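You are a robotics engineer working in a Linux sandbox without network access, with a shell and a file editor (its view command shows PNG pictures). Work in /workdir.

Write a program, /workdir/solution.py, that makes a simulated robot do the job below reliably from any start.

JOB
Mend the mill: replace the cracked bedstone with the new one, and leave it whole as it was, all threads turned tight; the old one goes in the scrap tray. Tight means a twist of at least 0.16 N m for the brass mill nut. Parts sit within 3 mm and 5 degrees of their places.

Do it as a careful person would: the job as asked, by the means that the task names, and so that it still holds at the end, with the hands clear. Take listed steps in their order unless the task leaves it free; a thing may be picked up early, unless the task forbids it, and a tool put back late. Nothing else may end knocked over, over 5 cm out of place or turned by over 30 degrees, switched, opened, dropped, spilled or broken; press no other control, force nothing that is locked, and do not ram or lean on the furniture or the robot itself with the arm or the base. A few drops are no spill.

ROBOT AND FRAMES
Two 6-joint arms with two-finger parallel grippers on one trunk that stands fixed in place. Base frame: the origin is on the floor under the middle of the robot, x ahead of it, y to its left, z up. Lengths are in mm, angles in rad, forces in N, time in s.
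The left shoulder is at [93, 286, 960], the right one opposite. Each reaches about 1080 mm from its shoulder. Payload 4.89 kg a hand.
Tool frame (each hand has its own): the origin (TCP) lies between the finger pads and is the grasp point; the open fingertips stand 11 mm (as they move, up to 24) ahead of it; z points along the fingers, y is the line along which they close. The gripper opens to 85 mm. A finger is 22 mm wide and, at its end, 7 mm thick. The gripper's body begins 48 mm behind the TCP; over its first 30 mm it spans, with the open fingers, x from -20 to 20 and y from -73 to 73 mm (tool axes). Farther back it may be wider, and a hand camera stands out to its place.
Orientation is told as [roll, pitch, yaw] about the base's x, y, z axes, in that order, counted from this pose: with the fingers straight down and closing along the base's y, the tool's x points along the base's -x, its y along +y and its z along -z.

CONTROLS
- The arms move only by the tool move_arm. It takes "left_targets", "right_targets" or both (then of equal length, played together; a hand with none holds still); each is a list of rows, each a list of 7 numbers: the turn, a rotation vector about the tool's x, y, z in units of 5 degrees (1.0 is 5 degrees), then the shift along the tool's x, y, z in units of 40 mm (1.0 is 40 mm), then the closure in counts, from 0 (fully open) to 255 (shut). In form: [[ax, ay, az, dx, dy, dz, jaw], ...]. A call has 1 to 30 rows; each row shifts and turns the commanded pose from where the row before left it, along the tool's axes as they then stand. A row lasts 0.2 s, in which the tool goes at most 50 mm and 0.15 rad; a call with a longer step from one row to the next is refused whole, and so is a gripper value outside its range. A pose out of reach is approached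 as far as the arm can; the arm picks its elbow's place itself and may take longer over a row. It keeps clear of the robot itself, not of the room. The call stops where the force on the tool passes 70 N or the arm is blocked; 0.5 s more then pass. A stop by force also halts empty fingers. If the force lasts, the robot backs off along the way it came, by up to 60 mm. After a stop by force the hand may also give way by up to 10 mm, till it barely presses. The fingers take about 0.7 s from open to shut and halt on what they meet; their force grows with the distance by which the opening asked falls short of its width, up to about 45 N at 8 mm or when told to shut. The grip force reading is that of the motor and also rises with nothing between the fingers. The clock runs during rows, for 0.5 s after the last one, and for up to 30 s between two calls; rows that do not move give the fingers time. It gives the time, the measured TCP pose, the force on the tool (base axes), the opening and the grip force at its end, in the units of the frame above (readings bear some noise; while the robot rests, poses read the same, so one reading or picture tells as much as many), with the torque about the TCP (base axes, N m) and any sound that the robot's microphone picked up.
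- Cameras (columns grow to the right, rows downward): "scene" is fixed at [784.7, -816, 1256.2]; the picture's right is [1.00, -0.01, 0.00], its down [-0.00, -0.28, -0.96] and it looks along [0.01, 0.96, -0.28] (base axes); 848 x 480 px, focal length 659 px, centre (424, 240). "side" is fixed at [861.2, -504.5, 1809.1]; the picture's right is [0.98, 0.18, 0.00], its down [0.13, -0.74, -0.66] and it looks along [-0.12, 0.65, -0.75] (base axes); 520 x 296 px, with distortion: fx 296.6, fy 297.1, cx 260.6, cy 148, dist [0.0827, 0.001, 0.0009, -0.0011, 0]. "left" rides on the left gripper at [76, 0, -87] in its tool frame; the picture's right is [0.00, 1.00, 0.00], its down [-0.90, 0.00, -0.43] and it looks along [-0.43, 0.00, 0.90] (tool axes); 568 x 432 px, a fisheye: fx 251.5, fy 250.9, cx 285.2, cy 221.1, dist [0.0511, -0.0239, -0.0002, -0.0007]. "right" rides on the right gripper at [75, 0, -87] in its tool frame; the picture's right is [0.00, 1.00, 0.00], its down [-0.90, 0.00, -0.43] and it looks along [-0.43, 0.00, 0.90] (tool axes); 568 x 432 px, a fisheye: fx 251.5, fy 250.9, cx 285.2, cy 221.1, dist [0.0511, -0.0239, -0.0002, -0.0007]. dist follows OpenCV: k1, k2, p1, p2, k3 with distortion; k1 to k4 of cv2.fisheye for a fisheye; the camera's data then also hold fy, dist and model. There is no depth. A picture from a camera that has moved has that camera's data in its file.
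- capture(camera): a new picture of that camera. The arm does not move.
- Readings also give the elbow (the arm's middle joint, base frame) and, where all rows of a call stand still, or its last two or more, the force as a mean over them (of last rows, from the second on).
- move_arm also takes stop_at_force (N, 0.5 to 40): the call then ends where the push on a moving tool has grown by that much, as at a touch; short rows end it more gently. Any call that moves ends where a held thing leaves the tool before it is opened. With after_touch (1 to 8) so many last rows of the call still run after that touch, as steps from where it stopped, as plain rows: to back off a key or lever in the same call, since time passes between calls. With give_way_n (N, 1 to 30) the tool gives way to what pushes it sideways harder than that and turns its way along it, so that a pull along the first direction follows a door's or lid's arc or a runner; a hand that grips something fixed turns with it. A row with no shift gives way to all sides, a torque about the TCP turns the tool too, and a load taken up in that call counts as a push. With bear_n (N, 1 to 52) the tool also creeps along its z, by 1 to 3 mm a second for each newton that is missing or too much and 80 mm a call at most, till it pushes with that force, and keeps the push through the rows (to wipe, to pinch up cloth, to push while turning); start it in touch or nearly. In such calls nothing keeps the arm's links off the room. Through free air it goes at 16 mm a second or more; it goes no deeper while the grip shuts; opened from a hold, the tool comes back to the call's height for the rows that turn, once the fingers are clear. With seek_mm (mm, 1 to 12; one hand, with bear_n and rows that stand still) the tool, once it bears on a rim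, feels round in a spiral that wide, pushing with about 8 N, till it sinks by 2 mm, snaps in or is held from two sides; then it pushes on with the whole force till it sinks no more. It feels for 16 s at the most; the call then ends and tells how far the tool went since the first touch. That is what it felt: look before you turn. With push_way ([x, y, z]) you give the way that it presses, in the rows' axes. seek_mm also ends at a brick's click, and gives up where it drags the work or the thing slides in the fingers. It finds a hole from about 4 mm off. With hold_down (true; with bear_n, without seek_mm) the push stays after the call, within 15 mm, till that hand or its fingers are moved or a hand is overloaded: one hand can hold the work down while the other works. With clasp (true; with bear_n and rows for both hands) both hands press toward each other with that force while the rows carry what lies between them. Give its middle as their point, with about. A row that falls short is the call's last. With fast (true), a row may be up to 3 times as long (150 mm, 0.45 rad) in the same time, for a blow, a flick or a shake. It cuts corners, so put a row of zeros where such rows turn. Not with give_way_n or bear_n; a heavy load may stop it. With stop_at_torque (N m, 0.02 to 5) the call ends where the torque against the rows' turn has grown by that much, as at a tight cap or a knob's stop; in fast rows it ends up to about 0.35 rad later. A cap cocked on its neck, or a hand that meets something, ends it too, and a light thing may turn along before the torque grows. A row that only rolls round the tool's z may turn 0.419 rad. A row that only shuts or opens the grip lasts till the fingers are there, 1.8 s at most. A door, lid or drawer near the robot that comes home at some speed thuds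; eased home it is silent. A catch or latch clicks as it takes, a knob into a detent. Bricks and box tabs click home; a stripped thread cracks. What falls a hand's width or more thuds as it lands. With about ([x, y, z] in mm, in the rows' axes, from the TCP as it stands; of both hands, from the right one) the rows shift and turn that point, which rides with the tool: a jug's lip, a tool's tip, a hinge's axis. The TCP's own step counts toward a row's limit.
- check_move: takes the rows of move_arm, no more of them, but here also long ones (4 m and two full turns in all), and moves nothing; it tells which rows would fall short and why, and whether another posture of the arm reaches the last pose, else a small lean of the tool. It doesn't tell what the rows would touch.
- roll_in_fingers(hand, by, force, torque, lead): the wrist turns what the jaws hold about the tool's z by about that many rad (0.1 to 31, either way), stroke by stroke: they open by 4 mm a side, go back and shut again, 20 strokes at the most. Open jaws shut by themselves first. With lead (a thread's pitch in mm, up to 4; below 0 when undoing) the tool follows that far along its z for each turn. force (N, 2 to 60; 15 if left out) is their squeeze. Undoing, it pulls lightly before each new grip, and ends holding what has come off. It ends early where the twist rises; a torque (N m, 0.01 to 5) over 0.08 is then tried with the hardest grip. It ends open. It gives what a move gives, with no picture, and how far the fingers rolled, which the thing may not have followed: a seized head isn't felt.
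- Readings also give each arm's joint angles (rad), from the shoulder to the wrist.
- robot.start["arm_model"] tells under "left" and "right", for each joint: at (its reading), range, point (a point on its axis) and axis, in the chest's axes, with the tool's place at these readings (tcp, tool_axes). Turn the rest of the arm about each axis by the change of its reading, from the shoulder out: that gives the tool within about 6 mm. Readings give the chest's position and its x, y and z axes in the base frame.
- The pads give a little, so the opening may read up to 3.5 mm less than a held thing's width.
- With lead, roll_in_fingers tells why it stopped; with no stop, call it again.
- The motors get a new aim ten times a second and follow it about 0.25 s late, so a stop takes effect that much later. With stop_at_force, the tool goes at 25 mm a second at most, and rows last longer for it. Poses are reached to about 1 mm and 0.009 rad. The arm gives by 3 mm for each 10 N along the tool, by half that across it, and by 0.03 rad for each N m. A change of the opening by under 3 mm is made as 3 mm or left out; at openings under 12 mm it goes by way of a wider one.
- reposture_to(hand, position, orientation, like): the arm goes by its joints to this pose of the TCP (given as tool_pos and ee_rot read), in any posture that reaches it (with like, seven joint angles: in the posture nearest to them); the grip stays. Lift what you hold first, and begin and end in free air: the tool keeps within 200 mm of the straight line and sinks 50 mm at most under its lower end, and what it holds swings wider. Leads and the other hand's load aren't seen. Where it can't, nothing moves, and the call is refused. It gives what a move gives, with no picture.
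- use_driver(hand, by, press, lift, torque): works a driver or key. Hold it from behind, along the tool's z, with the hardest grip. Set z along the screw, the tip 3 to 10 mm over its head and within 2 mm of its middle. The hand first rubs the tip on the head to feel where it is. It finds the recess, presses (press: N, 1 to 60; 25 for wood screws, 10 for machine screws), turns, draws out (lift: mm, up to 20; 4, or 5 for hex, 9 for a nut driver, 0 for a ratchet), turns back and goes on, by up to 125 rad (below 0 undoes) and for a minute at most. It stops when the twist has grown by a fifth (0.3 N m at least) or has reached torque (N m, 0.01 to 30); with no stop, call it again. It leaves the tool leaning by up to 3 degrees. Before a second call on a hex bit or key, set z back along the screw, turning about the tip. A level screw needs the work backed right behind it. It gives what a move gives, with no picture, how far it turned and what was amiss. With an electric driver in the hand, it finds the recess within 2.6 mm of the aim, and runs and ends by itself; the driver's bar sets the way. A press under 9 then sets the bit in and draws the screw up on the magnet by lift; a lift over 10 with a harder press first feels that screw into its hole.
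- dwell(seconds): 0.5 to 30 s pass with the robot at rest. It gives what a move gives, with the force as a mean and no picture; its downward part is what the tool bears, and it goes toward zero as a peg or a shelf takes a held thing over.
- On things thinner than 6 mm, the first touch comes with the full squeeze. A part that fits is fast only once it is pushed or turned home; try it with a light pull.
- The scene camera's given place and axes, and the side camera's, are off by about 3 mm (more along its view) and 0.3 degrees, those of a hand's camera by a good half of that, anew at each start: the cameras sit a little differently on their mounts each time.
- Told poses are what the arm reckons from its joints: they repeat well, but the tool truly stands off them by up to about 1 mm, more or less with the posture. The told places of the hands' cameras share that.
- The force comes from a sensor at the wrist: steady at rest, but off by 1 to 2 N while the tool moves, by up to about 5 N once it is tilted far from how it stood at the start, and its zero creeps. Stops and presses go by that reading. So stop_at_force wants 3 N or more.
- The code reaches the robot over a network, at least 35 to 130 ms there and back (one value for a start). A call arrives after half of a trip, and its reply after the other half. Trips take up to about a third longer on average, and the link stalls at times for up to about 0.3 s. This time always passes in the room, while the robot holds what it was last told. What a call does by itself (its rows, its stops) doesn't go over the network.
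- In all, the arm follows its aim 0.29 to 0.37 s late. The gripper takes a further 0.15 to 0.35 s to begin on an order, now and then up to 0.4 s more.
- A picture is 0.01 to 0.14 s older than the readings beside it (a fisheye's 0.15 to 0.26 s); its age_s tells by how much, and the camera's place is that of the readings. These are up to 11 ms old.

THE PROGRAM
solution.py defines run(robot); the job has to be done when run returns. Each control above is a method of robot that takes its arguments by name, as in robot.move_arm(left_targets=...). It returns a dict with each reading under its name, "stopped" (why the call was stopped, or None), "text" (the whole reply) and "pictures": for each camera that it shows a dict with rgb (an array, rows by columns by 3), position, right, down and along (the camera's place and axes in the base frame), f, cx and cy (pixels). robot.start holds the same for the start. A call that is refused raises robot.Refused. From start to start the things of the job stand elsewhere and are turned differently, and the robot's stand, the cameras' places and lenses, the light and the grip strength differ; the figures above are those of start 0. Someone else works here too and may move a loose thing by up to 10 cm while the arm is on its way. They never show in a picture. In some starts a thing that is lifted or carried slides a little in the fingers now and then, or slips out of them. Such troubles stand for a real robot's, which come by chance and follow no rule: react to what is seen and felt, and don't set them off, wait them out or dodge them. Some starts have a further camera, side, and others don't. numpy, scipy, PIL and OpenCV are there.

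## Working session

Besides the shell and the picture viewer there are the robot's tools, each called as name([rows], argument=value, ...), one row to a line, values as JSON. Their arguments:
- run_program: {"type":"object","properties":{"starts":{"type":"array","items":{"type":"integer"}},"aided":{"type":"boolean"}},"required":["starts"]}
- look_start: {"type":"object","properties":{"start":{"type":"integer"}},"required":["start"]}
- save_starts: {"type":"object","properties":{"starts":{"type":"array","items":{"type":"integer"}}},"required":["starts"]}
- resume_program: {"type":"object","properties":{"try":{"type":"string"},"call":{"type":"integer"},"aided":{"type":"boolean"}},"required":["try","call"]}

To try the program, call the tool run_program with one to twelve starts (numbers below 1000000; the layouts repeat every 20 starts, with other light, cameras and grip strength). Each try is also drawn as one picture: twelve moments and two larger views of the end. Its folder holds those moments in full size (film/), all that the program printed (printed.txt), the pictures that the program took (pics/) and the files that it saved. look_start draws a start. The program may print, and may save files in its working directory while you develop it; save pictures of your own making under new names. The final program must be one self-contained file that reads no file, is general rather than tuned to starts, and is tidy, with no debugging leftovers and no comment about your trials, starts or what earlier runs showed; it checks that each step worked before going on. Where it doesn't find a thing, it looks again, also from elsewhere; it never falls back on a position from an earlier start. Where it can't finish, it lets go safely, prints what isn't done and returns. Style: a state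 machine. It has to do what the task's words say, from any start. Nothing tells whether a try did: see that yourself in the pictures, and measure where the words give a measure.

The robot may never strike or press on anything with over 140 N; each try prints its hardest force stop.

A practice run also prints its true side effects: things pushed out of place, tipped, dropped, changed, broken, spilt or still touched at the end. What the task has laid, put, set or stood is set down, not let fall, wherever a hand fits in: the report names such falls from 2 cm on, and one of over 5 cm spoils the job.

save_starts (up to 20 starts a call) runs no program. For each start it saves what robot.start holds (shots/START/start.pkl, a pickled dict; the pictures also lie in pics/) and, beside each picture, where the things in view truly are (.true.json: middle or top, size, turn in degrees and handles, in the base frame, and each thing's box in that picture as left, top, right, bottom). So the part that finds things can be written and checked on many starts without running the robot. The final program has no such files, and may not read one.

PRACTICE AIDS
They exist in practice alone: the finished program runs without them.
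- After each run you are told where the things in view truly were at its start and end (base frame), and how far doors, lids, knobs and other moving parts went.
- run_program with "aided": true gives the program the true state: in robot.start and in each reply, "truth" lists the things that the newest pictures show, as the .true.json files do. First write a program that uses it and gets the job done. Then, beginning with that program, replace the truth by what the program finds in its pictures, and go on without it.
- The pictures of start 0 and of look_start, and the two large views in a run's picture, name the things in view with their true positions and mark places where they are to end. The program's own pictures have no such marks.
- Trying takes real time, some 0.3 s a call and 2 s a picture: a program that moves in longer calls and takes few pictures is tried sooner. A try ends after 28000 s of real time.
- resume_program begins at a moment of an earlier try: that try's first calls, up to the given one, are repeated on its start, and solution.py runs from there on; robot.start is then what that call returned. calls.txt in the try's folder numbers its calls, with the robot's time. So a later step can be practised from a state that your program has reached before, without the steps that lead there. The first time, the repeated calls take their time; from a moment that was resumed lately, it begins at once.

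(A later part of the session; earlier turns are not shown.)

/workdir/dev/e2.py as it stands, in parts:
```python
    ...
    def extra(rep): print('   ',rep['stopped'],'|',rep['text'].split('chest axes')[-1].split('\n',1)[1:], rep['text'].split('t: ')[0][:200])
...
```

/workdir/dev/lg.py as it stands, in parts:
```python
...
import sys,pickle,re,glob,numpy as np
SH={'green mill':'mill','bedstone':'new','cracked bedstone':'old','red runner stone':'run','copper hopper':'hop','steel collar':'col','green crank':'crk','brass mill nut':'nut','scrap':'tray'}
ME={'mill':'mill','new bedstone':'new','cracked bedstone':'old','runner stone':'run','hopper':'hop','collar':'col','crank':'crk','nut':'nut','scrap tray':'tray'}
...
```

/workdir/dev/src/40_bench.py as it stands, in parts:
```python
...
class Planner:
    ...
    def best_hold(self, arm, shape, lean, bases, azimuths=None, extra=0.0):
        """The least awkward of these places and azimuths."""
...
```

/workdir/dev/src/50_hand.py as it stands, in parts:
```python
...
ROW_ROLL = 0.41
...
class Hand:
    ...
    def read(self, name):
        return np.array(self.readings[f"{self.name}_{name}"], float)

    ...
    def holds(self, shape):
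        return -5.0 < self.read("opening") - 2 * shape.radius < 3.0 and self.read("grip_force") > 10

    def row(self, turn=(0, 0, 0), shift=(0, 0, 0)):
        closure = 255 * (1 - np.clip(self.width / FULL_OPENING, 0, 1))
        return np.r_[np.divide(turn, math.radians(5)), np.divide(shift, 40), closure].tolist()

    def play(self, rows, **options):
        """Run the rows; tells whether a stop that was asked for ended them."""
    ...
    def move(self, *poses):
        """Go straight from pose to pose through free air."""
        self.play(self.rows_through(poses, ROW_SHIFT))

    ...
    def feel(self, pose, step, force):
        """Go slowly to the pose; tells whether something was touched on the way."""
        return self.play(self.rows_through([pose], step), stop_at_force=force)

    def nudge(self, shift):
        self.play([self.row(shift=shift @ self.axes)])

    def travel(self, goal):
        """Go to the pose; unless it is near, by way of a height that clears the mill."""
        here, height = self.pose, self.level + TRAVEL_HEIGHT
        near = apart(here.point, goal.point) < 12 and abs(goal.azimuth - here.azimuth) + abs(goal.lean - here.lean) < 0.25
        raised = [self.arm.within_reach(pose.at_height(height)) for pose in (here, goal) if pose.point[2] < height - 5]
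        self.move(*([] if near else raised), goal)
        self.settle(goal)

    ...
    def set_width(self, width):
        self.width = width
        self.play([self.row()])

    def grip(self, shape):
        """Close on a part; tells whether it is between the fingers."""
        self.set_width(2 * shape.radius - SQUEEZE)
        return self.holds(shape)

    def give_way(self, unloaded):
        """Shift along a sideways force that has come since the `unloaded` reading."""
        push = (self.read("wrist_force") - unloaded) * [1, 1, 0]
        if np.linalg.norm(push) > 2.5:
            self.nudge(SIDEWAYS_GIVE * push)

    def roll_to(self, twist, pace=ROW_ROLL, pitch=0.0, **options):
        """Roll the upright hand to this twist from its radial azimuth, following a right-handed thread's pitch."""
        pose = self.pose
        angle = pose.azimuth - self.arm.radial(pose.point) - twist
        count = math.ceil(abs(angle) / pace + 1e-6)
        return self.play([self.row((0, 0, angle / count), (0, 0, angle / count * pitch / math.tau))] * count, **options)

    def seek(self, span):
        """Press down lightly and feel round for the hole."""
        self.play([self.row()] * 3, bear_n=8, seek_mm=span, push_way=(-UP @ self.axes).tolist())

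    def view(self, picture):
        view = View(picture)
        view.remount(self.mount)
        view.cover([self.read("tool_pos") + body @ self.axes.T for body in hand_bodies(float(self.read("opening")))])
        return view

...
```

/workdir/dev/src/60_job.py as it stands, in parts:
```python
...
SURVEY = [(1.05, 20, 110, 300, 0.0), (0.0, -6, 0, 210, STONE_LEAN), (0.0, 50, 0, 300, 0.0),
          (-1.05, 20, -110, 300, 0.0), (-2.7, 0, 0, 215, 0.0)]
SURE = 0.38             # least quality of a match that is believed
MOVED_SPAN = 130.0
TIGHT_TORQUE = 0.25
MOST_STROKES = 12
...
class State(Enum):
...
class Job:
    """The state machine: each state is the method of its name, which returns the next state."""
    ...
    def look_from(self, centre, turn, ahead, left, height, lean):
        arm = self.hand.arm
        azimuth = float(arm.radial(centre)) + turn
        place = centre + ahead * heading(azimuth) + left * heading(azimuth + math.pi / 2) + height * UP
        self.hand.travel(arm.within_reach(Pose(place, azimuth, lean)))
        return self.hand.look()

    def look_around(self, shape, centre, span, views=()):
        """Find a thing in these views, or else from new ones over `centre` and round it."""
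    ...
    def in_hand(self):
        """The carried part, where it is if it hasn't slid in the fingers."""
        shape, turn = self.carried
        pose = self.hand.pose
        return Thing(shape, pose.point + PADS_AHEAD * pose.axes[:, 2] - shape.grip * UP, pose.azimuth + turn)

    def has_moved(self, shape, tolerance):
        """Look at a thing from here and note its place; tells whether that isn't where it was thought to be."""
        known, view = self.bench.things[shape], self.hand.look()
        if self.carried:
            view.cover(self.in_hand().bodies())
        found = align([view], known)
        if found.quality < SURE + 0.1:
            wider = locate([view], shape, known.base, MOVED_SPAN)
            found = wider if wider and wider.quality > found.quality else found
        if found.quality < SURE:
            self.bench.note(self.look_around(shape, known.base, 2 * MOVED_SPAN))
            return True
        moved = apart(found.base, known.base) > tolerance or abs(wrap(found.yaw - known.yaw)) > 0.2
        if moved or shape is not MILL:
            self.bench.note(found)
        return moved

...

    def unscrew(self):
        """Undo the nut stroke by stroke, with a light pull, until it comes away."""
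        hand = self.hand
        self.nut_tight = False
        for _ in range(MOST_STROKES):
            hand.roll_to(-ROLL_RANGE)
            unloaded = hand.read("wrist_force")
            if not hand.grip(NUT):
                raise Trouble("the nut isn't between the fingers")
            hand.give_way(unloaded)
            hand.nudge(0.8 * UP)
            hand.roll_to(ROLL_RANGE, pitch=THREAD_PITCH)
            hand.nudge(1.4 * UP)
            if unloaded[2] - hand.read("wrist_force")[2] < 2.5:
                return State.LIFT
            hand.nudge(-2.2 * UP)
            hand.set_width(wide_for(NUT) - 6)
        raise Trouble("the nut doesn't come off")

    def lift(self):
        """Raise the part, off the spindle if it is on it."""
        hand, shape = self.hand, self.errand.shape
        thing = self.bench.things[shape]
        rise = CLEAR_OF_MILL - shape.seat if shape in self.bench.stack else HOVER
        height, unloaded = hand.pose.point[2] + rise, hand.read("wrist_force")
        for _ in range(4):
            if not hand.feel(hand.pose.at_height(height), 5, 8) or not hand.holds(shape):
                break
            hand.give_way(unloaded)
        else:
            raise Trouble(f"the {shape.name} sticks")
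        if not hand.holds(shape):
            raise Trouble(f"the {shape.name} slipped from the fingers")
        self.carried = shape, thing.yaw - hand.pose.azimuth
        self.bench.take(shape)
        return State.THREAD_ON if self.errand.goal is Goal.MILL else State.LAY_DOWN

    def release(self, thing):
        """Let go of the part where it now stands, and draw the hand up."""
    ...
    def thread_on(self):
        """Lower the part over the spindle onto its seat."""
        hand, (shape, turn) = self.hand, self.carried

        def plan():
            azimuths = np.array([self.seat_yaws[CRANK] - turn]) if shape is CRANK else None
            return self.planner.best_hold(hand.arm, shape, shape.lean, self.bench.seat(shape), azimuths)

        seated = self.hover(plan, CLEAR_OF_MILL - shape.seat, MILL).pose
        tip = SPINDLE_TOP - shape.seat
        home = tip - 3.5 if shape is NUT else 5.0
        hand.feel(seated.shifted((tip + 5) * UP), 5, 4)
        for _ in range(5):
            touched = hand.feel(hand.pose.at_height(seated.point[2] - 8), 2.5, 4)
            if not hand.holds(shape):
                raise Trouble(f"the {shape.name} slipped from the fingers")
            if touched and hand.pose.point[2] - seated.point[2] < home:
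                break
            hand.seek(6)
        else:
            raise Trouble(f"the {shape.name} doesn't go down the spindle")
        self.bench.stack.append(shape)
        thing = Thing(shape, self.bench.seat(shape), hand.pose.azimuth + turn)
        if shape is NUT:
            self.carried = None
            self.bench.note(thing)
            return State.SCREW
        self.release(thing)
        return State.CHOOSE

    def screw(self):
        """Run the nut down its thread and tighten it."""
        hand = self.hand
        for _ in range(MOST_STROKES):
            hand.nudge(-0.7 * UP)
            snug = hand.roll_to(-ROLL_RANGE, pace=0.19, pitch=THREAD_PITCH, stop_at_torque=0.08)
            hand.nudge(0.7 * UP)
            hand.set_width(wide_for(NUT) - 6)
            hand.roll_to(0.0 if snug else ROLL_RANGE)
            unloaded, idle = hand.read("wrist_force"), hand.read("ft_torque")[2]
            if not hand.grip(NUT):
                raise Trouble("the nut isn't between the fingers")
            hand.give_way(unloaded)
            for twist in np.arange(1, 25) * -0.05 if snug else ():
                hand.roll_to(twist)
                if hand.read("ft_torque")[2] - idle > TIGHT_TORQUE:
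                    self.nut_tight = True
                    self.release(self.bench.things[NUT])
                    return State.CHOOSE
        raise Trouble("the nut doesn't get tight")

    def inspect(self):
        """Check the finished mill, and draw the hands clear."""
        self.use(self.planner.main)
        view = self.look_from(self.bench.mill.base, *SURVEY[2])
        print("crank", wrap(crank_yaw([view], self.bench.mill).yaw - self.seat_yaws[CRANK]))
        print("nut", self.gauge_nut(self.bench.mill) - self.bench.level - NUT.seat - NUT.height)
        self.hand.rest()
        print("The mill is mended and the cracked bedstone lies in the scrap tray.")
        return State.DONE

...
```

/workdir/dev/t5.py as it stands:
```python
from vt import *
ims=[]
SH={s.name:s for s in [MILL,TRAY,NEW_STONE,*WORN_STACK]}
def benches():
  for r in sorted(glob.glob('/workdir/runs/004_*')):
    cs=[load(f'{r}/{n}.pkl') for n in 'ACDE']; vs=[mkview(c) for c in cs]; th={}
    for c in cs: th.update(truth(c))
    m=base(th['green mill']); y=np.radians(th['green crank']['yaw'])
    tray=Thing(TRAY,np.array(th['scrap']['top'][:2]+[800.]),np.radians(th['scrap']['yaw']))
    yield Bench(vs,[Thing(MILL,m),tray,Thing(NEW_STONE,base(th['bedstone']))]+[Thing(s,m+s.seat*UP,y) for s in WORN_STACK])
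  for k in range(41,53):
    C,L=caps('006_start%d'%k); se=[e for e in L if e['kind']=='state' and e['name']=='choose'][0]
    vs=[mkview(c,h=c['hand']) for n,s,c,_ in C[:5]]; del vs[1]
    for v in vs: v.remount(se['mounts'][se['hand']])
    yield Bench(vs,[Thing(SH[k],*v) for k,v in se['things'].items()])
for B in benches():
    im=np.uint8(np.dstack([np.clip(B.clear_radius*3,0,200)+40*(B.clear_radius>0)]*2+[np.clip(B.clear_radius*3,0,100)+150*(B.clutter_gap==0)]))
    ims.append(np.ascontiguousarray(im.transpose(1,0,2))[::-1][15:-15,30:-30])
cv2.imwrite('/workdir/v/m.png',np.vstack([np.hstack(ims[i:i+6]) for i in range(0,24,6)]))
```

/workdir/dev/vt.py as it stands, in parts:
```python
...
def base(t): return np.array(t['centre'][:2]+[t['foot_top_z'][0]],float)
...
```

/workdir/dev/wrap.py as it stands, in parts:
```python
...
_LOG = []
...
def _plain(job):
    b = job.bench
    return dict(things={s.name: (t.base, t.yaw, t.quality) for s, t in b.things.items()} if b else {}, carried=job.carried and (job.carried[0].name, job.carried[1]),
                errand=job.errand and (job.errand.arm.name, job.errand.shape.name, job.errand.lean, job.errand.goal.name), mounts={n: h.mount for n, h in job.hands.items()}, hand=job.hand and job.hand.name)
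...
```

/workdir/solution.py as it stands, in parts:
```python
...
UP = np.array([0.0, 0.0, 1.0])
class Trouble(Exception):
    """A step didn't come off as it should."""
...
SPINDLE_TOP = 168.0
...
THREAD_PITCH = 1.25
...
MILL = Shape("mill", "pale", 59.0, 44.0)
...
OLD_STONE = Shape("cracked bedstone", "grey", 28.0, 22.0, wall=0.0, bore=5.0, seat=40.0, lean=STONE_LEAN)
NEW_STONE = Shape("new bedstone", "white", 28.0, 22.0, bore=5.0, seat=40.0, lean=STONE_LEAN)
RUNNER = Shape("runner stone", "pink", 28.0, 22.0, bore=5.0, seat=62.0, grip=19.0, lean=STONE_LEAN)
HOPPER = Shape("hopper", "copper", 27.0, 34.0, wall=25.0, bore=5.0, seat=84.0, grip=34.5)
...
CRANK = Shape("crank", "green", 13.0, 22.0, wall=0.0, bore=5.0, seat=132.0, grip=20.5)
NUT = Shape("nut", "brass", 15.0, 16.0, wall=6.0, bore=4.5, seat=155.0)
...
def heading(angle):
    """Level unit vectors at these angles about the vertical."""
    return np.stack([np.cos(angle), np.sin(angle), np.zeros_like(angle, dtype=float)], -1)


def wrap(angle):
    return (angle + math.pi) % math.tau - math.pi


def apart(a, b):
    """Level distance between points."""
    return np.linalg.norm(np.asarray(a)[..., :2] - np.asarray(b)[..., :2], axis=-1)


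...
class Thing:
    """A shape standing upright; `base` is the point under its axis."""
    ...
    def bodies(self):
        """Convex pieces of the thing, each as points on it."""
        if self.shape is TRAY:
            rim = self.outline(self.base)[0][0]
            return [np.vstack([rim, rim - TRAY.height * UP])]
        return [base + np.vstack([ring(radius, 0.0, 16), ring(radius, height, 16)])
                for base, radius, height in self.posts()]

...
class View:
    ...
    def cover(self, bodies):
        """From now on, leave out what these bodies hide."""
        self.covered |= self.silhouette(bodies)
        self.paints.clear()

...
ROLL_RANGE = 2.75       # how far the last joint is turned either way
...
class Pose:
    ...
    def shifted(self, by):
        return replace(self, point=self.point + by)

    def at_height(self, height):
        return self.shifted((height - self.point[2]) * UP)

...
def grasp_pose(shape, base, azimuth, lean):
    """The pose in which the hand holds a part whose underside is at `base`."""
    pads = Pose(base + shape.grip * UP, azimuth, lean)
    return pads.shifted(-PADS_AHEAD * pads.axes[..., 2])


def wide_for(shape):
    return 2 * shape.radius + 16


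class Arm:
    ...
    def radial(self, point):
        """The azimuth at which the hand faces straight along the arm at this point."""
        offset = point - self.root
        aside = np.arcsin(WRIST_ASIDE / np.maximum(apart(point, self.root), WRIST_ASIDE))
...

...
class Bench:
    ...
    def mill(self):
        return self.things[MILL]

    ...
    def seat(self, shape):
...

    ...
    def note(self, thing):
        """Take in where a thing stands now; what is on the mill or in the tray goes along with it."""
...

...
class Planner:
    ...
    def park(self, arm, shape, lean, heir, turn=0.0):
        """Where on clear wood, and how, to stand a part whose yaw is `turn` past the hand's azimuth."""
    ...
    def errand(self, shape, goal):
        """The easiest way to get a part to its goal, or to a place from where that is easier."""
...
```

```bash
cd /workdir/dev && python3 - <<'EOF'
s=open('src/50_hand.py').read()
s=s.replace('''        near = apart(here.point, goal.point) < 12 and abs(goal.azimuth - here.azimuth) + abs(goal.lean - here.lean) < 0.25
''','''        turn = abs(goal.azimuth - here.azimuth) + abs(goal.lean - here.lean)
        near = apart(here.point, goal.point) < 12 and turn < 0.25
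''')
a=s.index('    def roll_to'); b=s.index('    def seek')
s=s[:a]+'''    def roll_to(self, twist, pace=ROW_ROLL, height=None, **options):
        """Roll the upright hand to this twist from its radial azimuth.

        It goes to the given height meanwhile, or else follows the nut's thread."""
        pose = self.pose
        angle = pose.azimuth - self.arm.radial(pose.point) - twist
        sink = angle * THREAD_PITCH / math.tau if height is None else pose.point[2] - height
        count = math.ceil(abs(angle) / pace + 1e-6)
        return self.play([self.row((0, 0, angle / count), (0, 0, sink / count))] * count, **options)

    def tug(self):
        """Pull lightly upward; tells whether what the hand holds is fast."""
        return self.feel(self.pose.shifted(6 * UP), 1.0, 3.5)

'''+s[b:]
open('src/50_hand.py','w').write(s)

s=open('src/60_job.py').read()
a=s.index('    def unscrew'); b=s.index('    def lift')
s=s[:a]+'''    def regrip_nut(self, twist):
        """Let go of the nut on the spindle, and take it again at this twist of the hand."""
        hand = self.hand
        hand.set_width(wide_for(NUT) - 6)
        hand.roll_to(twist, height=grasp_pose(NUT, self.bench.seat(NUT), 0.0, 0.0).point[2] + 1)
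        unloaded = hand.read("wrist_force")
        if not hand.grip(NUT):
            raise Trouble("the nut isn't between the fingers")
        hand.give_way(unloaded)

    def unscrew(self):
        """Undo the nut stroke by stroke, with a light pull, until it comes away."""
        hand = self.hand
        self.nut_tight = False
        for _ in range(MOST_STROKES):
            self.regrip_nut(-ROLL_RANGE)
            hand.nudge(1.0 * UP)
            hand.roll_to(ROLL_RANGE)
            if not hand.tug():
                return State.LIFT
        raise Trouble("the nut doesn't come off")

'''+s[b:]
a=s.index('        tip = SPINDLE_TOP - shape.seat'); b=s.index('    def inspect')
s=s[:a]+'''        tip = SPINDLE_TOP - shape.seat
        hand.feel(seated.shifted((tip + 7) * UP), 5, 4)
        for _ in range(5):
            touched = hand.feel(hand.pose.at_height(seated.point[2] - 10), 2.5, 4)
            if not hand.holds(shape):
                raise Trouble(f"the {shape.name} slipped from the fingers")
            if not touched or hand.pose.point[2] - seated.point[2] > (tip - 3.5 if shape is NUT else 8.0):
                hand.seek(6)
            elif shape is not NUT:
                break
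            if shape is NUT and self.takes_thread():
                break
        else:
            raise Trouble(f"the {shape.name} doesn't go onto the spindle")
        self.bench.stack.append(shape)
        thing = Thing(shape, self.bench.seat(shape), hand.pose.azimuth + turn)
        if shape is NUT:
            self.carried = None
            self.bench.note(thing)
            return State.SCREW
        self.release(thing)
        return State.CHOOSE

    def takes_thread(self):
        """Give the nut its first half turn; tells whether it then holds on the spindle."""
        hand = self.hand
        hand.roll_to(-ROLL_RANGE, pace=0.19, stop_at_torque=0.08)
        if hand.tug():
            return True
        hand.roll_to(0.0, height=hand.pose.point[2])
        return False

    def screw(self):
        """Run the nut down its thread and tighten it."""
        hand, snug = self.hand, False
        for _ in range(MOST_STROKES):
            self.regrip_nut(0.0 if snug else ROLL_RANGE)
            if not snug:
                snug = hand.roll_to(-ROLL_RANGE, pace=0.19, stop_at_torque=0.08)
                continue
            idle = hand.read("ft_torque")[2]
            for twist in np.arange(1, 25) * -0.05:
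                hand.roll_to(twist)
                if hand.read("ft_torque")[2] - idle > TIGHT_TORQUE:
                    self.nut_tight = True
                    self.release(self.bench.things[NUT])
                    return State.CHOOSE
            snug = False
        raise Trouble("the nut doesn't get tight")

'''+s[b:]
s=s.replace('''        if found.quality < SURE:
            self.bench.note(self.look_around(shape, known.base, 2 * MOVED_SPAN))
            return True
''','''        if found.quality < SURE:
            stand, found = self.hand.pose, self.look_around(shape, known.base, 2 * MOVED_SPAN)
            self.hand.travel(stand)
''')
s=s.replace('''        if self.carried:
            view.cover(self.in_hand().bodies())
''','''        riders = [self.bench.things[part] for part in self.bench.stack if shape is MILL]
        view.cover([body for thing in riders + [self.in_hand()] * bool(self.carried) for body in thing.bodies()])
''') if False else s
open('src/60_job.py','w').write(s)
EOF
cat > build.sh <<'EOF'
#!/bin/bash
# build.sh [dev [extra.py]]: concatenate src/*.py (and the dev wrapper) into solution.py
cd /workdir/dev; cat src/*.py > ../solution.py; [ "$1" = dev ] && cat wrap.py $2 >> ../solution.py
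python3 -m py_compile ../solution.py && wc -l ../solution.py; awk 'length>120{print FILENAME": "FNR" too long"}' src/*.py
EOF
cat > sab1.py <<'EOF'

# ---- throwaway: drop every part, photograph it
_NAMES={'new bedstone':'bedstone','cracked bedstone':'cracked bedstone','runner stone':'red runner stone','hopper':'copper hopper','collar':'steel collar','crank':'green crank','nut':'brass mill nut'}
_rng=None
def _drop(job):
    global _rng
    hand, errand, (shape, turn) = job.hand, job.errand, job.carried
    if _rng is None: _rng=np.random.default_rng(int(abs(job.bench.mill.base[0])*1000))
    _LOG.append(dict(kind='state', name='drop', **_plain(job)))
    hold = job.planner.park(hand.arm, shape, errand.lean, errand.heir, turn)
    pose = hold.pose.shifted(_rng.uniform(60,130)*UP)
    hand.travel(pose)
    d = 0.0 if _rng.random()<0.35 else _rng.uniform(0.25,0.75)*(2 if shape.lean else 1)
    if d: hand.move(replace(pose, lean=pose.lean+(-d if shape.lean else d)))
    hand.width = wide_for(shape)
    v = (heading(_rng.uniform(0,6.3))*_rng.uniform(0,12) - 6*UP) @ hand.axes
    try: hand.play([hand.row(shift=v)]*3)
    except Trouble: pass
    job.robot.dwell(seconds=2)
    job.carried=None
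    job.look_from(hold.base, 1.05, 60, 0, 300, 0.0)
    hand.play([hand.row()])
    t=[t for t in hand.readings['truth'] if t['name']==_NAMES[shape.name]]
    if not t or t[0]['centre'][2]<790: print(shape.name,'lost'); c=hold.base+[0,0,0]
    else:
        c=np.r_[t[0]['centre'][:2],hand.level]; print(shape.name[:6],'%.1f'%d,'%.0f'%(pose.point[2]-800),t[0]['tilt'],'%.0f'%apart(c,hold.base),end='; ')
        for a in (2.1,0,-2.1): job.look_from(c,a,-30,0,205,0.0)
    yaw=math.radians(t[0]['yaw']) if t else 0
    job.bench.note(Thing(shape,c-(31*heading(yaw) if shape is CRANK else 0),yaw))
    if shape is OLD_STONE:
        job.look_from(job.bench.mill.base, *SURVEY[2]); return State.DONE
    return State.CHOOSE
_lay=Job.lay_down
Job.lay_down=lambda job: _lay(job) if job.errand.shape is NEW_STONE else _drop(job)
EOF
./build.sh dev sab1.py
```

```text
1299 ../solution.py
```

```bash
cd /workdir/dev && python3 - <<'EOF'
s=open('src/60_job.py').read()
s=s.replace('''            azimuths = np.array([self.seat_yaws[CRANK] - turn]) if shape is CRANK else None
            return self.planner.best_hold(hand.arm, shape, shape.lean, self.bench.seat(shape), azimuths)
''','''            seat = self.bench.seat(shape)
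            azimuth = {CRANK: self.seat_yaws[CRANK] - turn, NUT: hand.arm.radial(seat) + 1.0}.get(shape)
            return self.planner.best_hold(hand.arm, shape, shape.lean, seat, azimuth)
''')
open('src/60_job.py','w').write(s)
EOF
./build.sh dev sab1.py
```

```text
1300 ../solution.py
```

run_program(starts=[53,54,55,56,57,58,59,60,61,62,63,64], aided=true)

```text
start 53: the program ran to its end; ended at 313 s after 167 calls; force stops 0; side effects: pm runner on the floor; burnisher was pushed out of place; pm worn was dropped, not set down; picture: runs/007_start53/film.png
truly, at the start (base frame, mm): green mill middle [687.0, 401.0, 884.0], turned -19.0 degrees; bedstone middle [781.0, 281.0, 811.0], turned -176.0 degrees; red runner stone middle [687.0, 401.0, 873.0], turned -19.0 degrees; copper hopper middle [687.0, 401.0, 901.0], turned -19.0 degrees; steel collar middle [687.0, 401.0, 925.0], turned -19.0 degrees; green crank middle [717.0, 391.0, 953.0], turned -19.0 degrees; brass mill nut middle [687.0, 401.0, 963.0], turned -19.0 degrees; cracked bedstone middle [687.0, 401.0, 851.0], turned -19.0 degrees; scrap top [979.0, 124.0, 804.0], turned 45.0 degrees; beech paint case middle [403.0, 700.0, 817.0], turned -45.0 degrees
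truly, at the end (base frame, mm): 
truly, parts that move: card drawer slides from 0 (shut) to 340 (open) mm: 0 at the start, 0 to 0 on the way, 0 at the end
nut lost
crank lost
collar lost
hopper lost
runner stone lost
cracked bedstone lost

start 54: the program ran to its end; ended at 413 s after 222 calls; force stops 0; side effects: pm worn was dropped, not set down; picture: runs/007_start54/film.png
truly, at the start (base frame, mm): green mill middle [767.0, 259.0, 884.0], turned -87.0 degrees; bedstone middle [865.0, 104.0, 811.0], turned -95.0 degrees; red runner stone middle [767.0, 259.0, 873.0], turned -87.0 degrees; copper hopper middle [767.0, 259.0, 901.0], turned -87.0 degrees; steel collar middle [767.0, 259.0, 925.0], turned -87.0 degrees; green crank middle [768.0, 227.0, 953.0], turned -87.0 degrees; brass mill nut middle [767.0, 259.0, 963.0], turned -87.0 degrees; cracked bedstone middle [767.0, 259.0, 851.0], turned -87.0 degrees; scrap top [979.0, 53.0, 804.0], turned 45.0 degrees
truly, at the end (base frame, mm): green mill middle [767.0, 259.0, 884.0], turned -87.0 degrees; bedstone middle [865.0, 104.0, 811.0], turned -95.0 degrees; red runner stone middle [478.0, 350.0, 811.0], turned -65.0 degrees; copper hopper middle [671.0, 422.0, 824.0], turned 158.0 degrees; steel collar middle [680.0, 447.0, 807.0], turned -88.0 degrees; green crank middle [952.0, 192.0, 812.0], turned -38.0 degrees; brass mill nut middle [651.0, 301.0, 808.0], turned 167.0 degrees; cracked bedstone middle [613.0, 417.0, 811.0], turned -108.0 degrees; scrap top [979.0, 53.0, 804.0], turned 45.0 degrees; agate burnisher middle [833.0, 395.0, 806.0], turned 135.0 degrees; varnish brush middle [862.0, 406.0, 806.0], turned 135.0 degrees; sanding block middle [997.0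, 304.0, 815.0], turned 45.0 degrees; bole brush middle [880.0, 428.0, 805.0], turned 135.0 degrees; water mister trigger middle [1152.0, 156.0, 980.0], turned to -0.0 degrees (shut 0.0, open 20.0); sponge middle [1054.0, 247.0, 816.0]; flat gesso brush middle [916.0, 463.0, 808.0], turned 135.0 degrees
truly, parts that move: card drawer slides from 0 (shut) to 340 (open) mm: 0 at the start, 0 to 0 on the way, 0 at the end; water mister trigger turns from 0 (shut) to 20 (open) degrees: -0 at the start, -0 to -0 on the way, -0 at the end; gilding drawer slides from 0 (shut) to 340 (open) mm: 0 at the start, 0 to 0 on the way, 0 at the end
nut 0.0 126 180 30; crank 0.6 103 86 70; collar 0.7 110 180 78; hopper 0.0 157 163 60; runner 0.5 116 0 101; cracke 1.4 139 180 46;

start 55: the program ran to its end; ended at 416 s after 221 calls; force stops 0; side effects: pm worn was dropped, not set down; picture: runs/007_start55/film.png
truly, at the start (base frame, mm): green mill middle [717.0, 268.0, 884.0], turned -23.0 degrees; bedstone middle [764.0, 48.0, 811.0], turned -143.0 degrees; red runner stone middle [717.0, 268.0, 873.0], turned -23.0 degrees; copper hopper middle [717.0, 268.0, 901.0], turned -23.0 degrees; steel collar middle [717.0, 268.0, 925.0], turned -23.0 degrees; green crank middle [746.0, 256.0, 953.0], turned -23.0 degrees; brass mill nut middle [717.0, 268.0, 963.0], turned -23.0 degrees; cracked bedstone middle [717.0, 268.0, 851.0], turned -23.0 degrees; scrap top [911.0, 43.0, 804.0], turned -137.0 degrees; beech paint case middle [368.0, 594.0, 817.0], turned -45.0 degrees
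truly, at the end (base frame, mm): green mill middle [717.0, 268.0, 884.0], turned -23.0 degrees; bedstone middle [764.0, 48.0, 811.0], turned -143.0 degrees; red runner stone middle [536.0, 331.0, 811.0], turned 106.0 degrees; copper hopper middle [724.0, 401.0, 817.0], turned 15.0 degrees; steel collar middle [706.0, 119.0, 807.0], turned -29.0 degrees; green crank middle [862.0, 151.0, 812.0], turned -4.0 degrees; brass mill nut middle [625.0, 380.0, 808.0], turned -134.0 degrees; cracked bedstone middle [521.0, 451.0, 811.0], turned 5.0 degrees; scrap top [911.0, 43.0, 804.0], turned -137.0 degrees; agate burnisher middle [798.0, 359.0, 806.0], turned 135.0 degrees; varnish brush middle [827.0, 371.0, 806.0], turned 135.0 degrees; bole brush middle [845.0, 392.0, 805.0], turned 135.0 degrees; sanding block middle [962.0, 269.0, 815.0], turned 45.0 degrees; flat gesso brush middle [880.0, 428.0, 808.0], turned 135.0 degrees; varnish lid middle [1011.0, 417.0, 853.0], turned -45.0 degrees; red bole lid middle [958.0, 484.0, 848.0], turned -45.0 degrees
truly, parts that move: card drawer slides from 0 (shut) to 340 (open) mm: 0 at the start, 0 to 0 on the way, 0 at the end; water mister trigger turns from 0 (shut) to 20 (open) degrees: -0 at the start, -0 to -0 on the way, -0 at the end; gilding drawer slides from 0 (shut) to 340 (open) mm: 0 at the start, 0 to 0 on the way, 0 at the end; light box power button slides from 0 (shut) to 2 (open) mm: -0 at the start, -0 to -0 on the way, -0 at the end
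nut 0.0 97 0 1; crank 0.5 118 86 63; collar 0.0 119 0 10; hopper 0.6 120 0 186; runner 0.0 143 180 62; cracke 0.6 126 0 95;

start 56: the program ran to its end; ended at 421 s after 222 calls; force stops 0; side effects: burnisher was pushed out of place; pm worn was dropped, not set down; picture: runs/007_start56/film.png
truly, at the start (base frame, mm): green mill middle [761.0, 208.0, 884.0], turned -68.0 degrees; bedstone middle [866.0, 21.0, 811.0], turned -161.0 degrees; red runner stone middle [761.0, 208.0, 873.0], turned -68.0 degrees; copper hopper middle [761.0, 208.0, 901.0], turned -68.0 degrees; steel collar middle [761.0, 208.0, 925.0], turned -68.0 degrees; green crank middle [772.0, 179.0, 953.0], turned -68.0 degrees; brass mill nut middle [761.0, 208.0, 963.0], turned -68.0 degrees; cracked bedstone middle [761.0, 208.0, 851.0], turned -68.0 degrees; scrap top [1015.0, -53.0, 804.0], turned 45.0 degrees
truly, at the end (base frame, mm): green mill middle [761.0, 208.0, 884.0], turned -68.0 degrees; bedstone middle [866.0, 21.0, 811.0], turned -161.0 degrees; red runner stone middle [738.0, 350.0, 811.0], turned -113.0 degrees; copper hopper middle [855.0, 275.0, 817.0], turned -83.0 degrees; steel collar middle [608.0, 299.0, 807.0], turned -68.0 degrees; green crank middle [777.0, 63.0, 822.0], turned 48.0 degrees; brass mill nut middle [623.0, 221.0, 815.0], turned -151.0 degrees; cracked bedstone middle [524.0, 308.0, 811.0], turned -59.0 degrees; scrap top [1015.0, -53.0, 804.0], turned 45.0 degrees; agate burnisher middle [882.0, 299.0, 806.0], turned 133.0 degrees; beech paint case middle [438.0, 523.0, 817.0], turned -45.0 degrees; varnish brush middle [898.0, 300.0, 806.0], turned 134.0 degrees; bole brush middle [916.0, 322.0, 805.0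], turned 135.0 degrees
truly, parts that move: card drawer slides from 0 (shut) to 340 (open) mm: 0 at the start, 0 to 0 on the way, 0 at the end; gilding drawer slides from 0 (shut) to 340 (open) mm: 0 at the start, 0 to 0 on the way, 0 at the end; water mister trigger turns from 0 (shut) to 20 (open) degrees: -0 at the start, -0 to -0 on the way, -0 at the end
nut 0.0 120 90 13; crank 0.0 91 0 6; collar 0.0 152 0 12; hopper 0.6 149 180 112; runner 1.4 135 180 46; cracke 0.0 132 0 1;

start 57: the program ran to its end; ended at 355 s after 189 calls; force stops 0; side effects: pm runner on the floor; picture: runs/007_start57/film.png
truly, at the start (base frame, mm): green mill middle [626.0, -304.0, 884.0], turned -104.0 degrees; bedstone middle [695.0, -487.0, 811.0], turned 155.0 degrees; red runner stone middle [626.0, -304.0, 873.0], turned -104.0 degrees; copper hopper middle [626.0, -304.0, 901.0], turned -104.0 degrees; steel collar middle [626.0, -304.0, 925.0], turned -104.0 degrees; green crank middle [618.0, -335.0, 953.0], turned -104.0 degrees; brass mill nut middle [626.0, -304.0, 963.0], turned -104.0 degrees; cracked bedstone middle [626.0, -304.0, 851.0], turned -104.0 degrees; scrap top [630.0, -605.0, 804.0], turned 0.0 degrees; beech paint case middle [630.0, 210.0, 817.0], turned -90.0 degrees; scrap tray middle [630.0, -605.0, 811.0], turned 0.0 degrees
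truly, at the end (base frame, mm): 
truly, parts that move: card drawer slides from 0 (shut) to 340 (open) mm: 0 at the start, 0 to 0 on the way, 0 at the end; water mister trigger turns from 0 (shut) to 20 (open) degrees: -0 at the start, -0 to -0 on the way, -0 at the end
nut 0.5 150 0 2; crank 0.0 127 86 36; collar lost
hopper lost
runner stone lost
cracked bedstone lost

start 58: the program ran to its end; ended at 444 s after 223 calls; force stops 0; side effects: none; picture: runs/007_start58/film.png
truly, at the start (base frame, mm): green mill middle [556.0, -206.0, 884.0], turned -128.0 degrees; bedstone middle [536.0, -423.0, 811.0], turned -30.0 degrees; red runner stone middle [556.0, -206.0, 873.0], turned -128.0 degrees; copper hopper middle [556.0, -206.0, 901.0], turned -128.0 degrees; steel collar middle [556.0, -206.0, 925.0], turned -128.0 degrees; green crank middle [537.0, -231.0, 953.0], turned -128.0 degrees; brass mill nut middle [556.0, -206.0, 963.0], turned -128.0 degrees; cracked bedstone middle [556.0, -206.0, 851.0], turned -128.0 degrees; scrap top [580.0, -655.0, 804.0], turned 0.0 degrees; water mister trigger middle [775.0, -704.0, 980.0], turned to -0.0 degrees (shut 0.0, open 20.0); scrap tray middle [580.0, -655.0, 811.0], turned 0.0 degrees
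truly, at the end (base frame, mm): green mill middle [556.0, -207.0, 884.0], turned -128.0 degrees; bedstone middle [536.0, -423.0, 811.0], turned -30.0 degrees; red runner stone middle [450.0, -69.0, 811.0], turned -117.0 degrees; copper hopper middle [669.0, -324.0, 822.0], turned -92.0 degrees; steel collar middle [674.0, -352.0, 807.0], turned -134.0 degrees; green crank middle [674.0, -102.0, 812.0], turned -167.0 degrees; brass mill nut middle [727.0, -58.0, 808.0], turned 112.0 degrees; cracked bedstone middle [580.0, -514.0, 811.0], turned -159.0 degrees; scrap top [580.0, -655.0, 804.0], turned 0.0 degrees; agate burnisher middle [718.0, -310.0, 806.0], turned 90.0 degrees; varnish brush middle [747.0, -323.0, 806.0], turned 90.0 degrees; bole brush middle [775.0, -320.0, 805.0], turned 90.0 degrees; finished olive panel middle [820.0, -115.0, 809.0], turned -94.0 degrees; flat gesso brush middle [825.0, -320.0, 808.0], turned 90.0 degrees; gesso lid middle [925.0, -240.0, 858.0], turned -90.0 degrees; gilded panel middle [815.0, 25.0, 809.0], turned -89.0 degrees
truly, parts that move: water mister trigger turns from 0 (shut) to 20 (open) degrees: -0 at the start, -0 to -0 on the way, -0 at the end; card drawer slides from 0 (shut) to 340 (open) mm: 0 at the start, 0 to 0 on the way, 0 at the end; gilding drawer slides from 0 (shut) to 340 (open) mm: 0 at the start, 0 to 0 on the way, 0 at the end; light box power button slides from 0 (shut) to 2 (open) mm: -0 at the start, -0 to -0 on the way, -0 at the end; cloth drawer slides from 0 (shut) to 340 (open) mm: 0 at the start, 0 to 0 on the way, 0 at the end
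nut 0.3 151 0 97; crank 0.6 108 86 35; collar 0.3 91 0 48; hopper 0.7 155 66 74; runner 1.2 97 0 50; cracke 0.0 129 0 14;

start 59: the program ran to its end; ended at 435 s after 222 calls; force stops 0; side effects: pm worn was dropped, not set down; picture: runs/007_start59/film.png
truly, at the start (base frame, mm): green mill middle [675.0, 313.0, 884.0], turned -83.0 degrees; bedstone middle [728.0, 156.0, 811.0], turned -99.0 degrees; red runner stone middle [675.0, 313.0, 873.0], turned -83.0 degrees; copper hopper middle [675.0, 313.0, 901.0], turned -83.0 degrees; steel collar middle [675.0, 313.0, 925.0], turned -83.0 degrees; green crank middle [679.0, 282.0, 953.0], turned -83.0 degrees; brass mill nut middle [675.0, 313.0, 963.0], turned -83.0 degrees; cracked bedstone middle [675.0, 313.0, 851.0], turned -83.0 degrees; scrap top [857.0, 72.0, 804.0], turned 1.0 degrees
truly, at the end (base frame, mm): green mill middle [675.0, 313.0, 884.0], turned -83.0 degrees; bedstone middle [728.0, 156.0, 811.0], turned -99.0 degrees; red runner stone middle [470.0, 324.0, 811.0], turned -72.0 degrees; copper hopper middle [590.0, 460.0, 824.0], turned -136.0 degrees; steel collar middle [612.0, 447.0, 807.0], turned -104.0 degrees; green crank middle [766.0, 254.0, 822.0], turned 2.0 degrees; brass mill nut middle [607.0, 418.0, 808.0], turned -169.0 degrees; cracked bedstone middle [389.0, 370.0, 811.0], turned -76.0 degrees; scrap top [857.0, 72.0, 804.0], turned 1.0 degrees; agate burnisher middle [762.0, 395.0, 806.0], turned 135.0 degrees; varnish brush middle [792.0, 406.0, 806.0], turned 135.0 degrees; bole brush middle [810.0, 428.0, 805.0], turned 135.0 degrees; flat gesso brush middle [845.0, 463.0, 808.0], turned 135.0 degrees; sanding block middle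 [926.0, 304.0, 815.0], turned 45.0 degrees; varnish lid middle [976.0, 453.0, 853.0], turned -45.0 degrees; red bole lid middle [923.0, 520.0, 848.0], turned -45.0 degrees
truly, parts that move: card drawer slides from 0 (shut) to 340 (open) mm: 0 at the start, 0 to 0 on the way, 0 at the end; water mister trigger turns from 0 (shut) to 20 (open) degrees: -0 at the start, -0 to -0 on the way, -0 at the end; gilding drawer slides from 0 (shut) to 340 (open) mm: 0 at the start, 0 to 0 on the way, 0 at the end
nut 0.7 123 0 25; crank 0.0 128 0 30; collar 0.5 116 180 81; hopper 0.3 128 163 79; runner 0.8 96 0 65; cracke 0.7 140 180 129;

start 60: the program ran to its end; ended at 430 s after 223 calls; force stops 0; side effects: none; picture: runs/007_start60/film.png
truly, at the start (base frame, mm): green mill middle [750.0, 206.0, 884.0], turned -8.0 degrees; bedstone middle [881.0, 14.0, 811.0], turned -64.0 degrees; red runner stone middle [750.0, 206.0, 873.0], turned -8.0 degrees; copper hopper middle [750.0, 206.0, 901.0], turned -8.0 degrees; steel collar middle [750.0, 206.0, 925.0], turned -8.0 degrees; green crank middle [781.0, 202.0, 953.0], turned -8.0 degrees; brass mill nut middle [750.0, 206.0, 963.0], turned -8.0 degrees; cracked bedstone middle [750.0, 206.0, 851.0], turned -8.0 degrees; scrap top [1015.0, -53.0, 804.0], turned 45.0 degrees
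truly, at the end (base frame, mm): green mill middle [750.0, 206.0, 884.0], turned -8.0 degrees; bedstone middle [881.0, 14.0, 811.0], turned -64.0 degrees; red runner stone middle [574.0, 294.0, 828.0], turned -91.0 degrees; copper hopper middle [706.0, 282.0, 825.0], turned -106.0 degrees; steel collar middle [680.0, 253.0, 807.0], turned -148.0 degrees; green crank middle [815.0, 133.0, 812.0], turned 28.0 degrees; brass mill nut middle [652.0, 190.0, 808.0], turned -147.0 degrees; cracked bedstone middle [959.0, 99.0, 811.0], turned -18.0 degrees; scrap top [1015.0, -53.0, 804.0], turned 45.0 degrees; agate burnisher middle [868.0, 289.0, 806.0], turned 135.0 degrees; beech paint case middle [438.0, 523.0, 817.0], turned -45.0 degrees; varnish brush middle [898.0, 300.0, 806.0], turned 135.0 degrees; bole brush middle [916.0, 322.0, 805.0], turned 135.0 degrees
truly, parts that move: card drawer slides from 0 (shut) to 340 (open) mm: 0 at the start, 0 to 0 on the way, 0 at the end; gilding drawer slides from 0 (shut) to 340 (open) mm: 0 at the start, 0 to 0 on the way, 0 at the end; water mister trigger turns from 0 (shut) to 20 (open) degrees: -0 at the start, -0 to -0 on the way, -0 at the end
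nut 0.0 119 180 44; crank 0.7 155 86 91; collar 0.6 92 180 78; hopper 0.7 153 160 123; runner 1.2 125 90 17; cracke 0.0 86 0 14;

start 61: the program ran to its end; ended at 435 s after 235 calls; force stops 0; side effects: none; picture: runs/007_start61/film.png
truly, at the start (base frame, mm): green mill middle [744.0, 233.0, 884.0], turned -25.0 degrees; bedstone middle [873.0, 173.0, 811.0], turned 57.0 degrees; red runner stone middle [744.0, 233.0, 873.0], turned -25.0 degrees; copper hopper middle [744.0, 233.0, 901.0], turned -25.0 degrees; steel collar middle [744.0, 233.0, 925.0], turned -25.0 degrees; green crank middle [773.0, 220.0, 953.0], turned -25.0 degrees; brass mill nut middle [744.0, 233.0, 963.0], turned -25.0 degrees; cracked bedstone middle [744.0, 233.0, 851.0], turned -25.0 degrees; scrap top [909.0, 53.0, 804.0], turned 45.0 degrees; agate burnisher middle [762.0, 395.0, 806.0], turned 135.0 degrees
truly, at the end (base frame, mm): green mill middle [744.0, 233.0, 884.0], turned -25.0 degrees; bedstone middle [604.0, 261.0, 811.0], turned 126.0 degrees; red runner stone middle [702.0, 403.0, 811.0], turned -148.0 degrees; copper hopper middle [500.0, 392.0, 823.0], turned 28.0 degrees; steel collar middle [852.0, 164.0, 807.0], turned 11.0 degrees; green crank middle [541.0, 505.0, 812.0], turned 100.0 degrees; brass mill nut middle [782.0, 87.0, 808.0], turned -163.0 degrees; cracked bedstone middle [564.0, 437.0, 811.0], turned -37.0 degrees; scrap top [909.0, 53.0, 804.0], turned 45.0 degrees; water mister trigger middle [1081.0, 156.0, 980.0], turned to -0.0 degrees (shut 0.0, open 20.0); sanding block middle [926.0, 304.0, 815.0], turned 45.0 degrees; agate burnisher middle [762.0, 395.0, 806.0], turned 135.0 degrees; sponge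 middle [983.0, 247.0, 816.0]; varnish brush middle [792.0, 406.0, 806.0], turned 135.0 degrees; bole brush middle [810.0, 428.0, 805.0], turned 135.0 degrees; scrap tray middle [909.0, 53.0, 811.0], turned 45.0 degrees
truly, parts that move: water mister trigger turns from 0 (shut) to 20 (open) degrees: -0 at the start, -0 to -0 on the way, -0 at the end; cloth drawer slides from 0 (shut) to 340 (open) mm: 0 at the start, 0 to 0 on the way, 0 at the end; card drawer slides from 0 (shut) to 340 (open) mm: 0 at the start, 0 to 0 on the way, 0 at the end; gilding drawer slides from 0 (shut) to 340 (open) mm: 0 at the start, 0 to 0 on the way, 0 at the end
nut 0.6 136 0 12; crank 0.7 110 86 66; collar 0.0 144 0 4; hopper 0.0 111 66 38; runner 1.5 120 180 52; cracke 1.1 125 0 40;

start 62: the program ran to its end; ended at 431 s after 228 calls; force stops 0; side effects: none; picture: runs/007_start62/film.png
truly, at the start (base frame, mm): green mill middle [687.0, 221.0, 884.0], turned -42.0 degrees; bedstone middle [773.0, 107.0, 811.0], turned -10.0 degrees; red runner stone middle [687.0, 221.0, 873.0], turned -42.0 degrees; copper hopper middle [687.0, 221.0, 901.0], turned -42.0 degrees; steel collar middle [687.0, 221.0, 925.0], turned -42.0 degrees; green crank middle [710.0, 200.0, 953.0], turned -42.0 degrees; brass mill nut middle [687.0, 221.0, 963.0], turned -42.0 degrees; cracked bedstone middle [687.0, 221.0, 851.0], turned -42.0 degrees; scrap top [944.0, 18.0, 804.0], turned 45.0 degrees; gilded panel middle [629.0, 665.0, 809.0], turned -44.0 degrees; finished olive panel middle [728.0, 566.0, 809.0], turned -47.0 degrees; beech paint case middle [368.0, 594.0, 817.0], turned -45.0 degrees; gessoed panel middle [530.0, 764.0, 809.0], turned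 -46.0 degrees
truly, at the end (base frame, mm): green mill middle [687.0, 221.0, 884.0], turned -42.0 degrees; bedstone middle [773.0, 107.0, 811.0], turned -10.0 degrees; red runner stone middle [616.0, 293.0, 811.0], turned -154.0 degrees; copper hopper middle [576.0, 450.0, 817.0], turned -19.0 degrees; steel collar middle [859.0, 233.0, 807.0], turned -89.0 degrees; green crank middle [673.0, 396.0, 812.0], turned 14.0 degrees; brass mill nut middle [698.0, 355.0, 808.0], turned -106.0 degrees; cracked bedstone middle [592.0, 398.0, 811.0], turned -69.0 degrees; scrap top [944.0, 18.0, 804.0], turned 45.0 degrees; agate burnisher middle [798.0, 359.0, 806.0], turned 135.0 degrees; varnish brush middle [827.0, 371.0, 806.0], turned 135.0 degrees; bole brush middle [845.0, 392.0, 805.0], turned 135.0 degrees; sanding block middle [962.0, 269.0, 815.0], turned 45.0 degrees; flat gesso brush middle [880.0, 428.0, 808.0], turned 135.0 degrees; sponge middle [1018.0, 212.0, 816.0]; water mister trigger middle [1117.0, 121.0, 980.0], turned to -0.0 degrees (shut 0.0, open 20.0)
truly, parts that move: card drawer slides from 0 (shut) to 340 (open) mm: 0 at the start, 0 to 0 on the way, 0 at the end; water mister trigger turns from 0 (shut) to 20 (open) degrees: -0 at the start, -0 to -0 on the way, -0 at the end; gilding drawer slides from 0 (shut) to 340 (open) mm: 0 at the start, 0 to 0 on the way, 0 at the end
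nut 0.0 141 0 5; crank 0.4 102 86 54; collar 0.6 89 180 58; hopper 0.7 108 0 37; runner 1.3 124 180 45; cracke 1.4 102 180 54;

start 63: the program ran to its end; ended at 390 s after 213 calls; force stops 0; side effects: pm worn was dropped, not set down; picture: runs/007_start63/film.png
truly, at the start (base frame, mm): green mill middle [559.0, -308.0, 884.0], turned -80.0 degrees; bedstone middle [558.0, -518.0, 811.0], turned 60.0 degrees; red runner stone middle [559.0, -308.0, 873.0], turned -80.0 degrees; copper hopper middle [559.0, -308.0, 901.0], turned -80.0 degrees; steel collar middle [559.0, -308.0, 925.0], turned -80.0 degrees; green crank middle [564.0, -339.0, 953.0], turned -79.0 degrees; brass mill nut middle [559.0, -308.0, 963.0], turned -79.0 degrees; cracked bedstone middle [559.0, -308.0, 851.0], turned -80.0 degrees; scrap top [580.0, -655.0, 804.0], turned 0.0 degrees; water mister trigger middle [775.0, -704.0, 980.0], turned to -0.0 degrees (shut 0.0, open 20.0); scrap tray middle [580.0, -655.0, 811.0], turned 0.0 degrees; water mister middle [775.0, -735.0, 912.0], turned -90.0 degrees; sponge middle [770.0, -570.0, 816.0]; sanding block middle [770.0, -490.0, 815.0], turned 0.0 degrees; stirring stick middle [715.0, -760.0, 802.0], turned -90.0 degrees; teaspoon middle [765.0, -635.0, 807.0], turned 0.0 degrees
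truly, at the end (base frame, mm): green mill middle [559.0, -308.0, 884.0], turned -79.0 degrees; bedstone middle [558.0, -518.0, 811.0], turned 60.0 degrees; red runner stone middle [529.0, -148.0, 811.0], turned -57.0 degrees; copper hopper middle [704.0, -49.0, 817.0], turned -112.0 degrees; steel collar middle [705.0, -481.0, 807.0], turned -83.0 degrees; green crank middle [658.0, -202.0, 812.0], turned -9.0 degrees; brass mill nut middle [717.0, -202.0, 808.0], turned 17.0 degrees; cracked bedstone middle [604.0, -73.0, 811.0], turned -68.0 degrees; scrap top [580.0, -655.0, 804.0], turned 0.0 degrees; agate burnisher middle [718.0, -310.0, 806.0], turned 90.0 degrees; varnish brush middle [747.0, -323.0, 806.0], turned 90.0 degrees; bole brush middle [775.0, -320.0, 805.0], turned 90.0 degrees; flat gesso brush middle [825.0, -320.0, 808.0], turned 90.0 degrees; sanding block middle [777.0, -491.0, 815.0], turned -1.0 degrees; red bole lid middle [920.0, -335.0, 848.0], turned -90.0 degrees; varnish lid middle [910.0, -420.0, 853.0], turned -90.0 degrees
truly, parts that move: water mister trigger turns from 0 (shut) to 20 (open) degrees: -0 at the start, -0 to -0 on the way, -0 at the end; card drawer slides from 0 (shut) to 340 (open) mm: 0 at the start, 0 to 0 on the way, 0 at the end; gilding drawer slides from 0 (shut) to 340 (open) mm: 0 at the start, 0 to 0 on the way, 0 at the end; light box power button slides from 0 (shut) to 2 (open) mm: -0 at the start, -0 to -0 on the way, -0 at the end
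nut 0.5 148 180 69; crank 0.7 105 86 56; collar 0.3 114 0 62; hopper 0.5 152 180 107; lay_down: the right hand was stopped: stopped in row 9 (right hand): the held thing left the tool; the commanded pose is now the measured one
cracke 0.0 151 0 17;

start 64: the program ran to its end; ended at 357 s after 186 calls; force stops 0; side effects: burnisher was pushed out of place; picture: runs/007_start64/film.png
truly, at the start (base frame, mm): green mill middle [732.0, 234.0, 884.0], turned -120.0 degrees; bedstone middle [927.0, 211.0, 811.0], turned 15.0 degrees; red runner stone middle [732.0, 234.0, 873.0], turned -120.0 degrees; copper hopper middle [732.0, 234.0, 901.0], turned -120.0 degrees; steel collar middle [732.0, 234.0, 925.0], turned -120.0 degrees; green crank middle [716.0, 207.0, 953.0], turned -120.0 degrees; brass mill nut middle [732.0, 234.0, 963.0], turned -120.0 degrees; cracked bedstone middle [732.0, 234.0, 851.0], turned -120.0 degrees; scrap top [952.0, 24.0, 804.0], turned 139.0 degrees; beech paint case middle [438.0, 594.0, 817.0], turned -45.0 degrees
truly, at the end (base frame, mm): 
truly, parts that move: card drawer slides from 0 (shut) to 340 (open) mm: 0 at the start, 0 to 0 on the way, 0 at the end; water mister trigger turns from 0 (shut) to 20 (open) degrees: -0 at the start, -0 to -0 on the way, -0 at the end
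nut 0.0 150 180 34; crank 0.7 150 68 74; collar lost
hopper lost
runner stone lost
cracked bedstone lost
```

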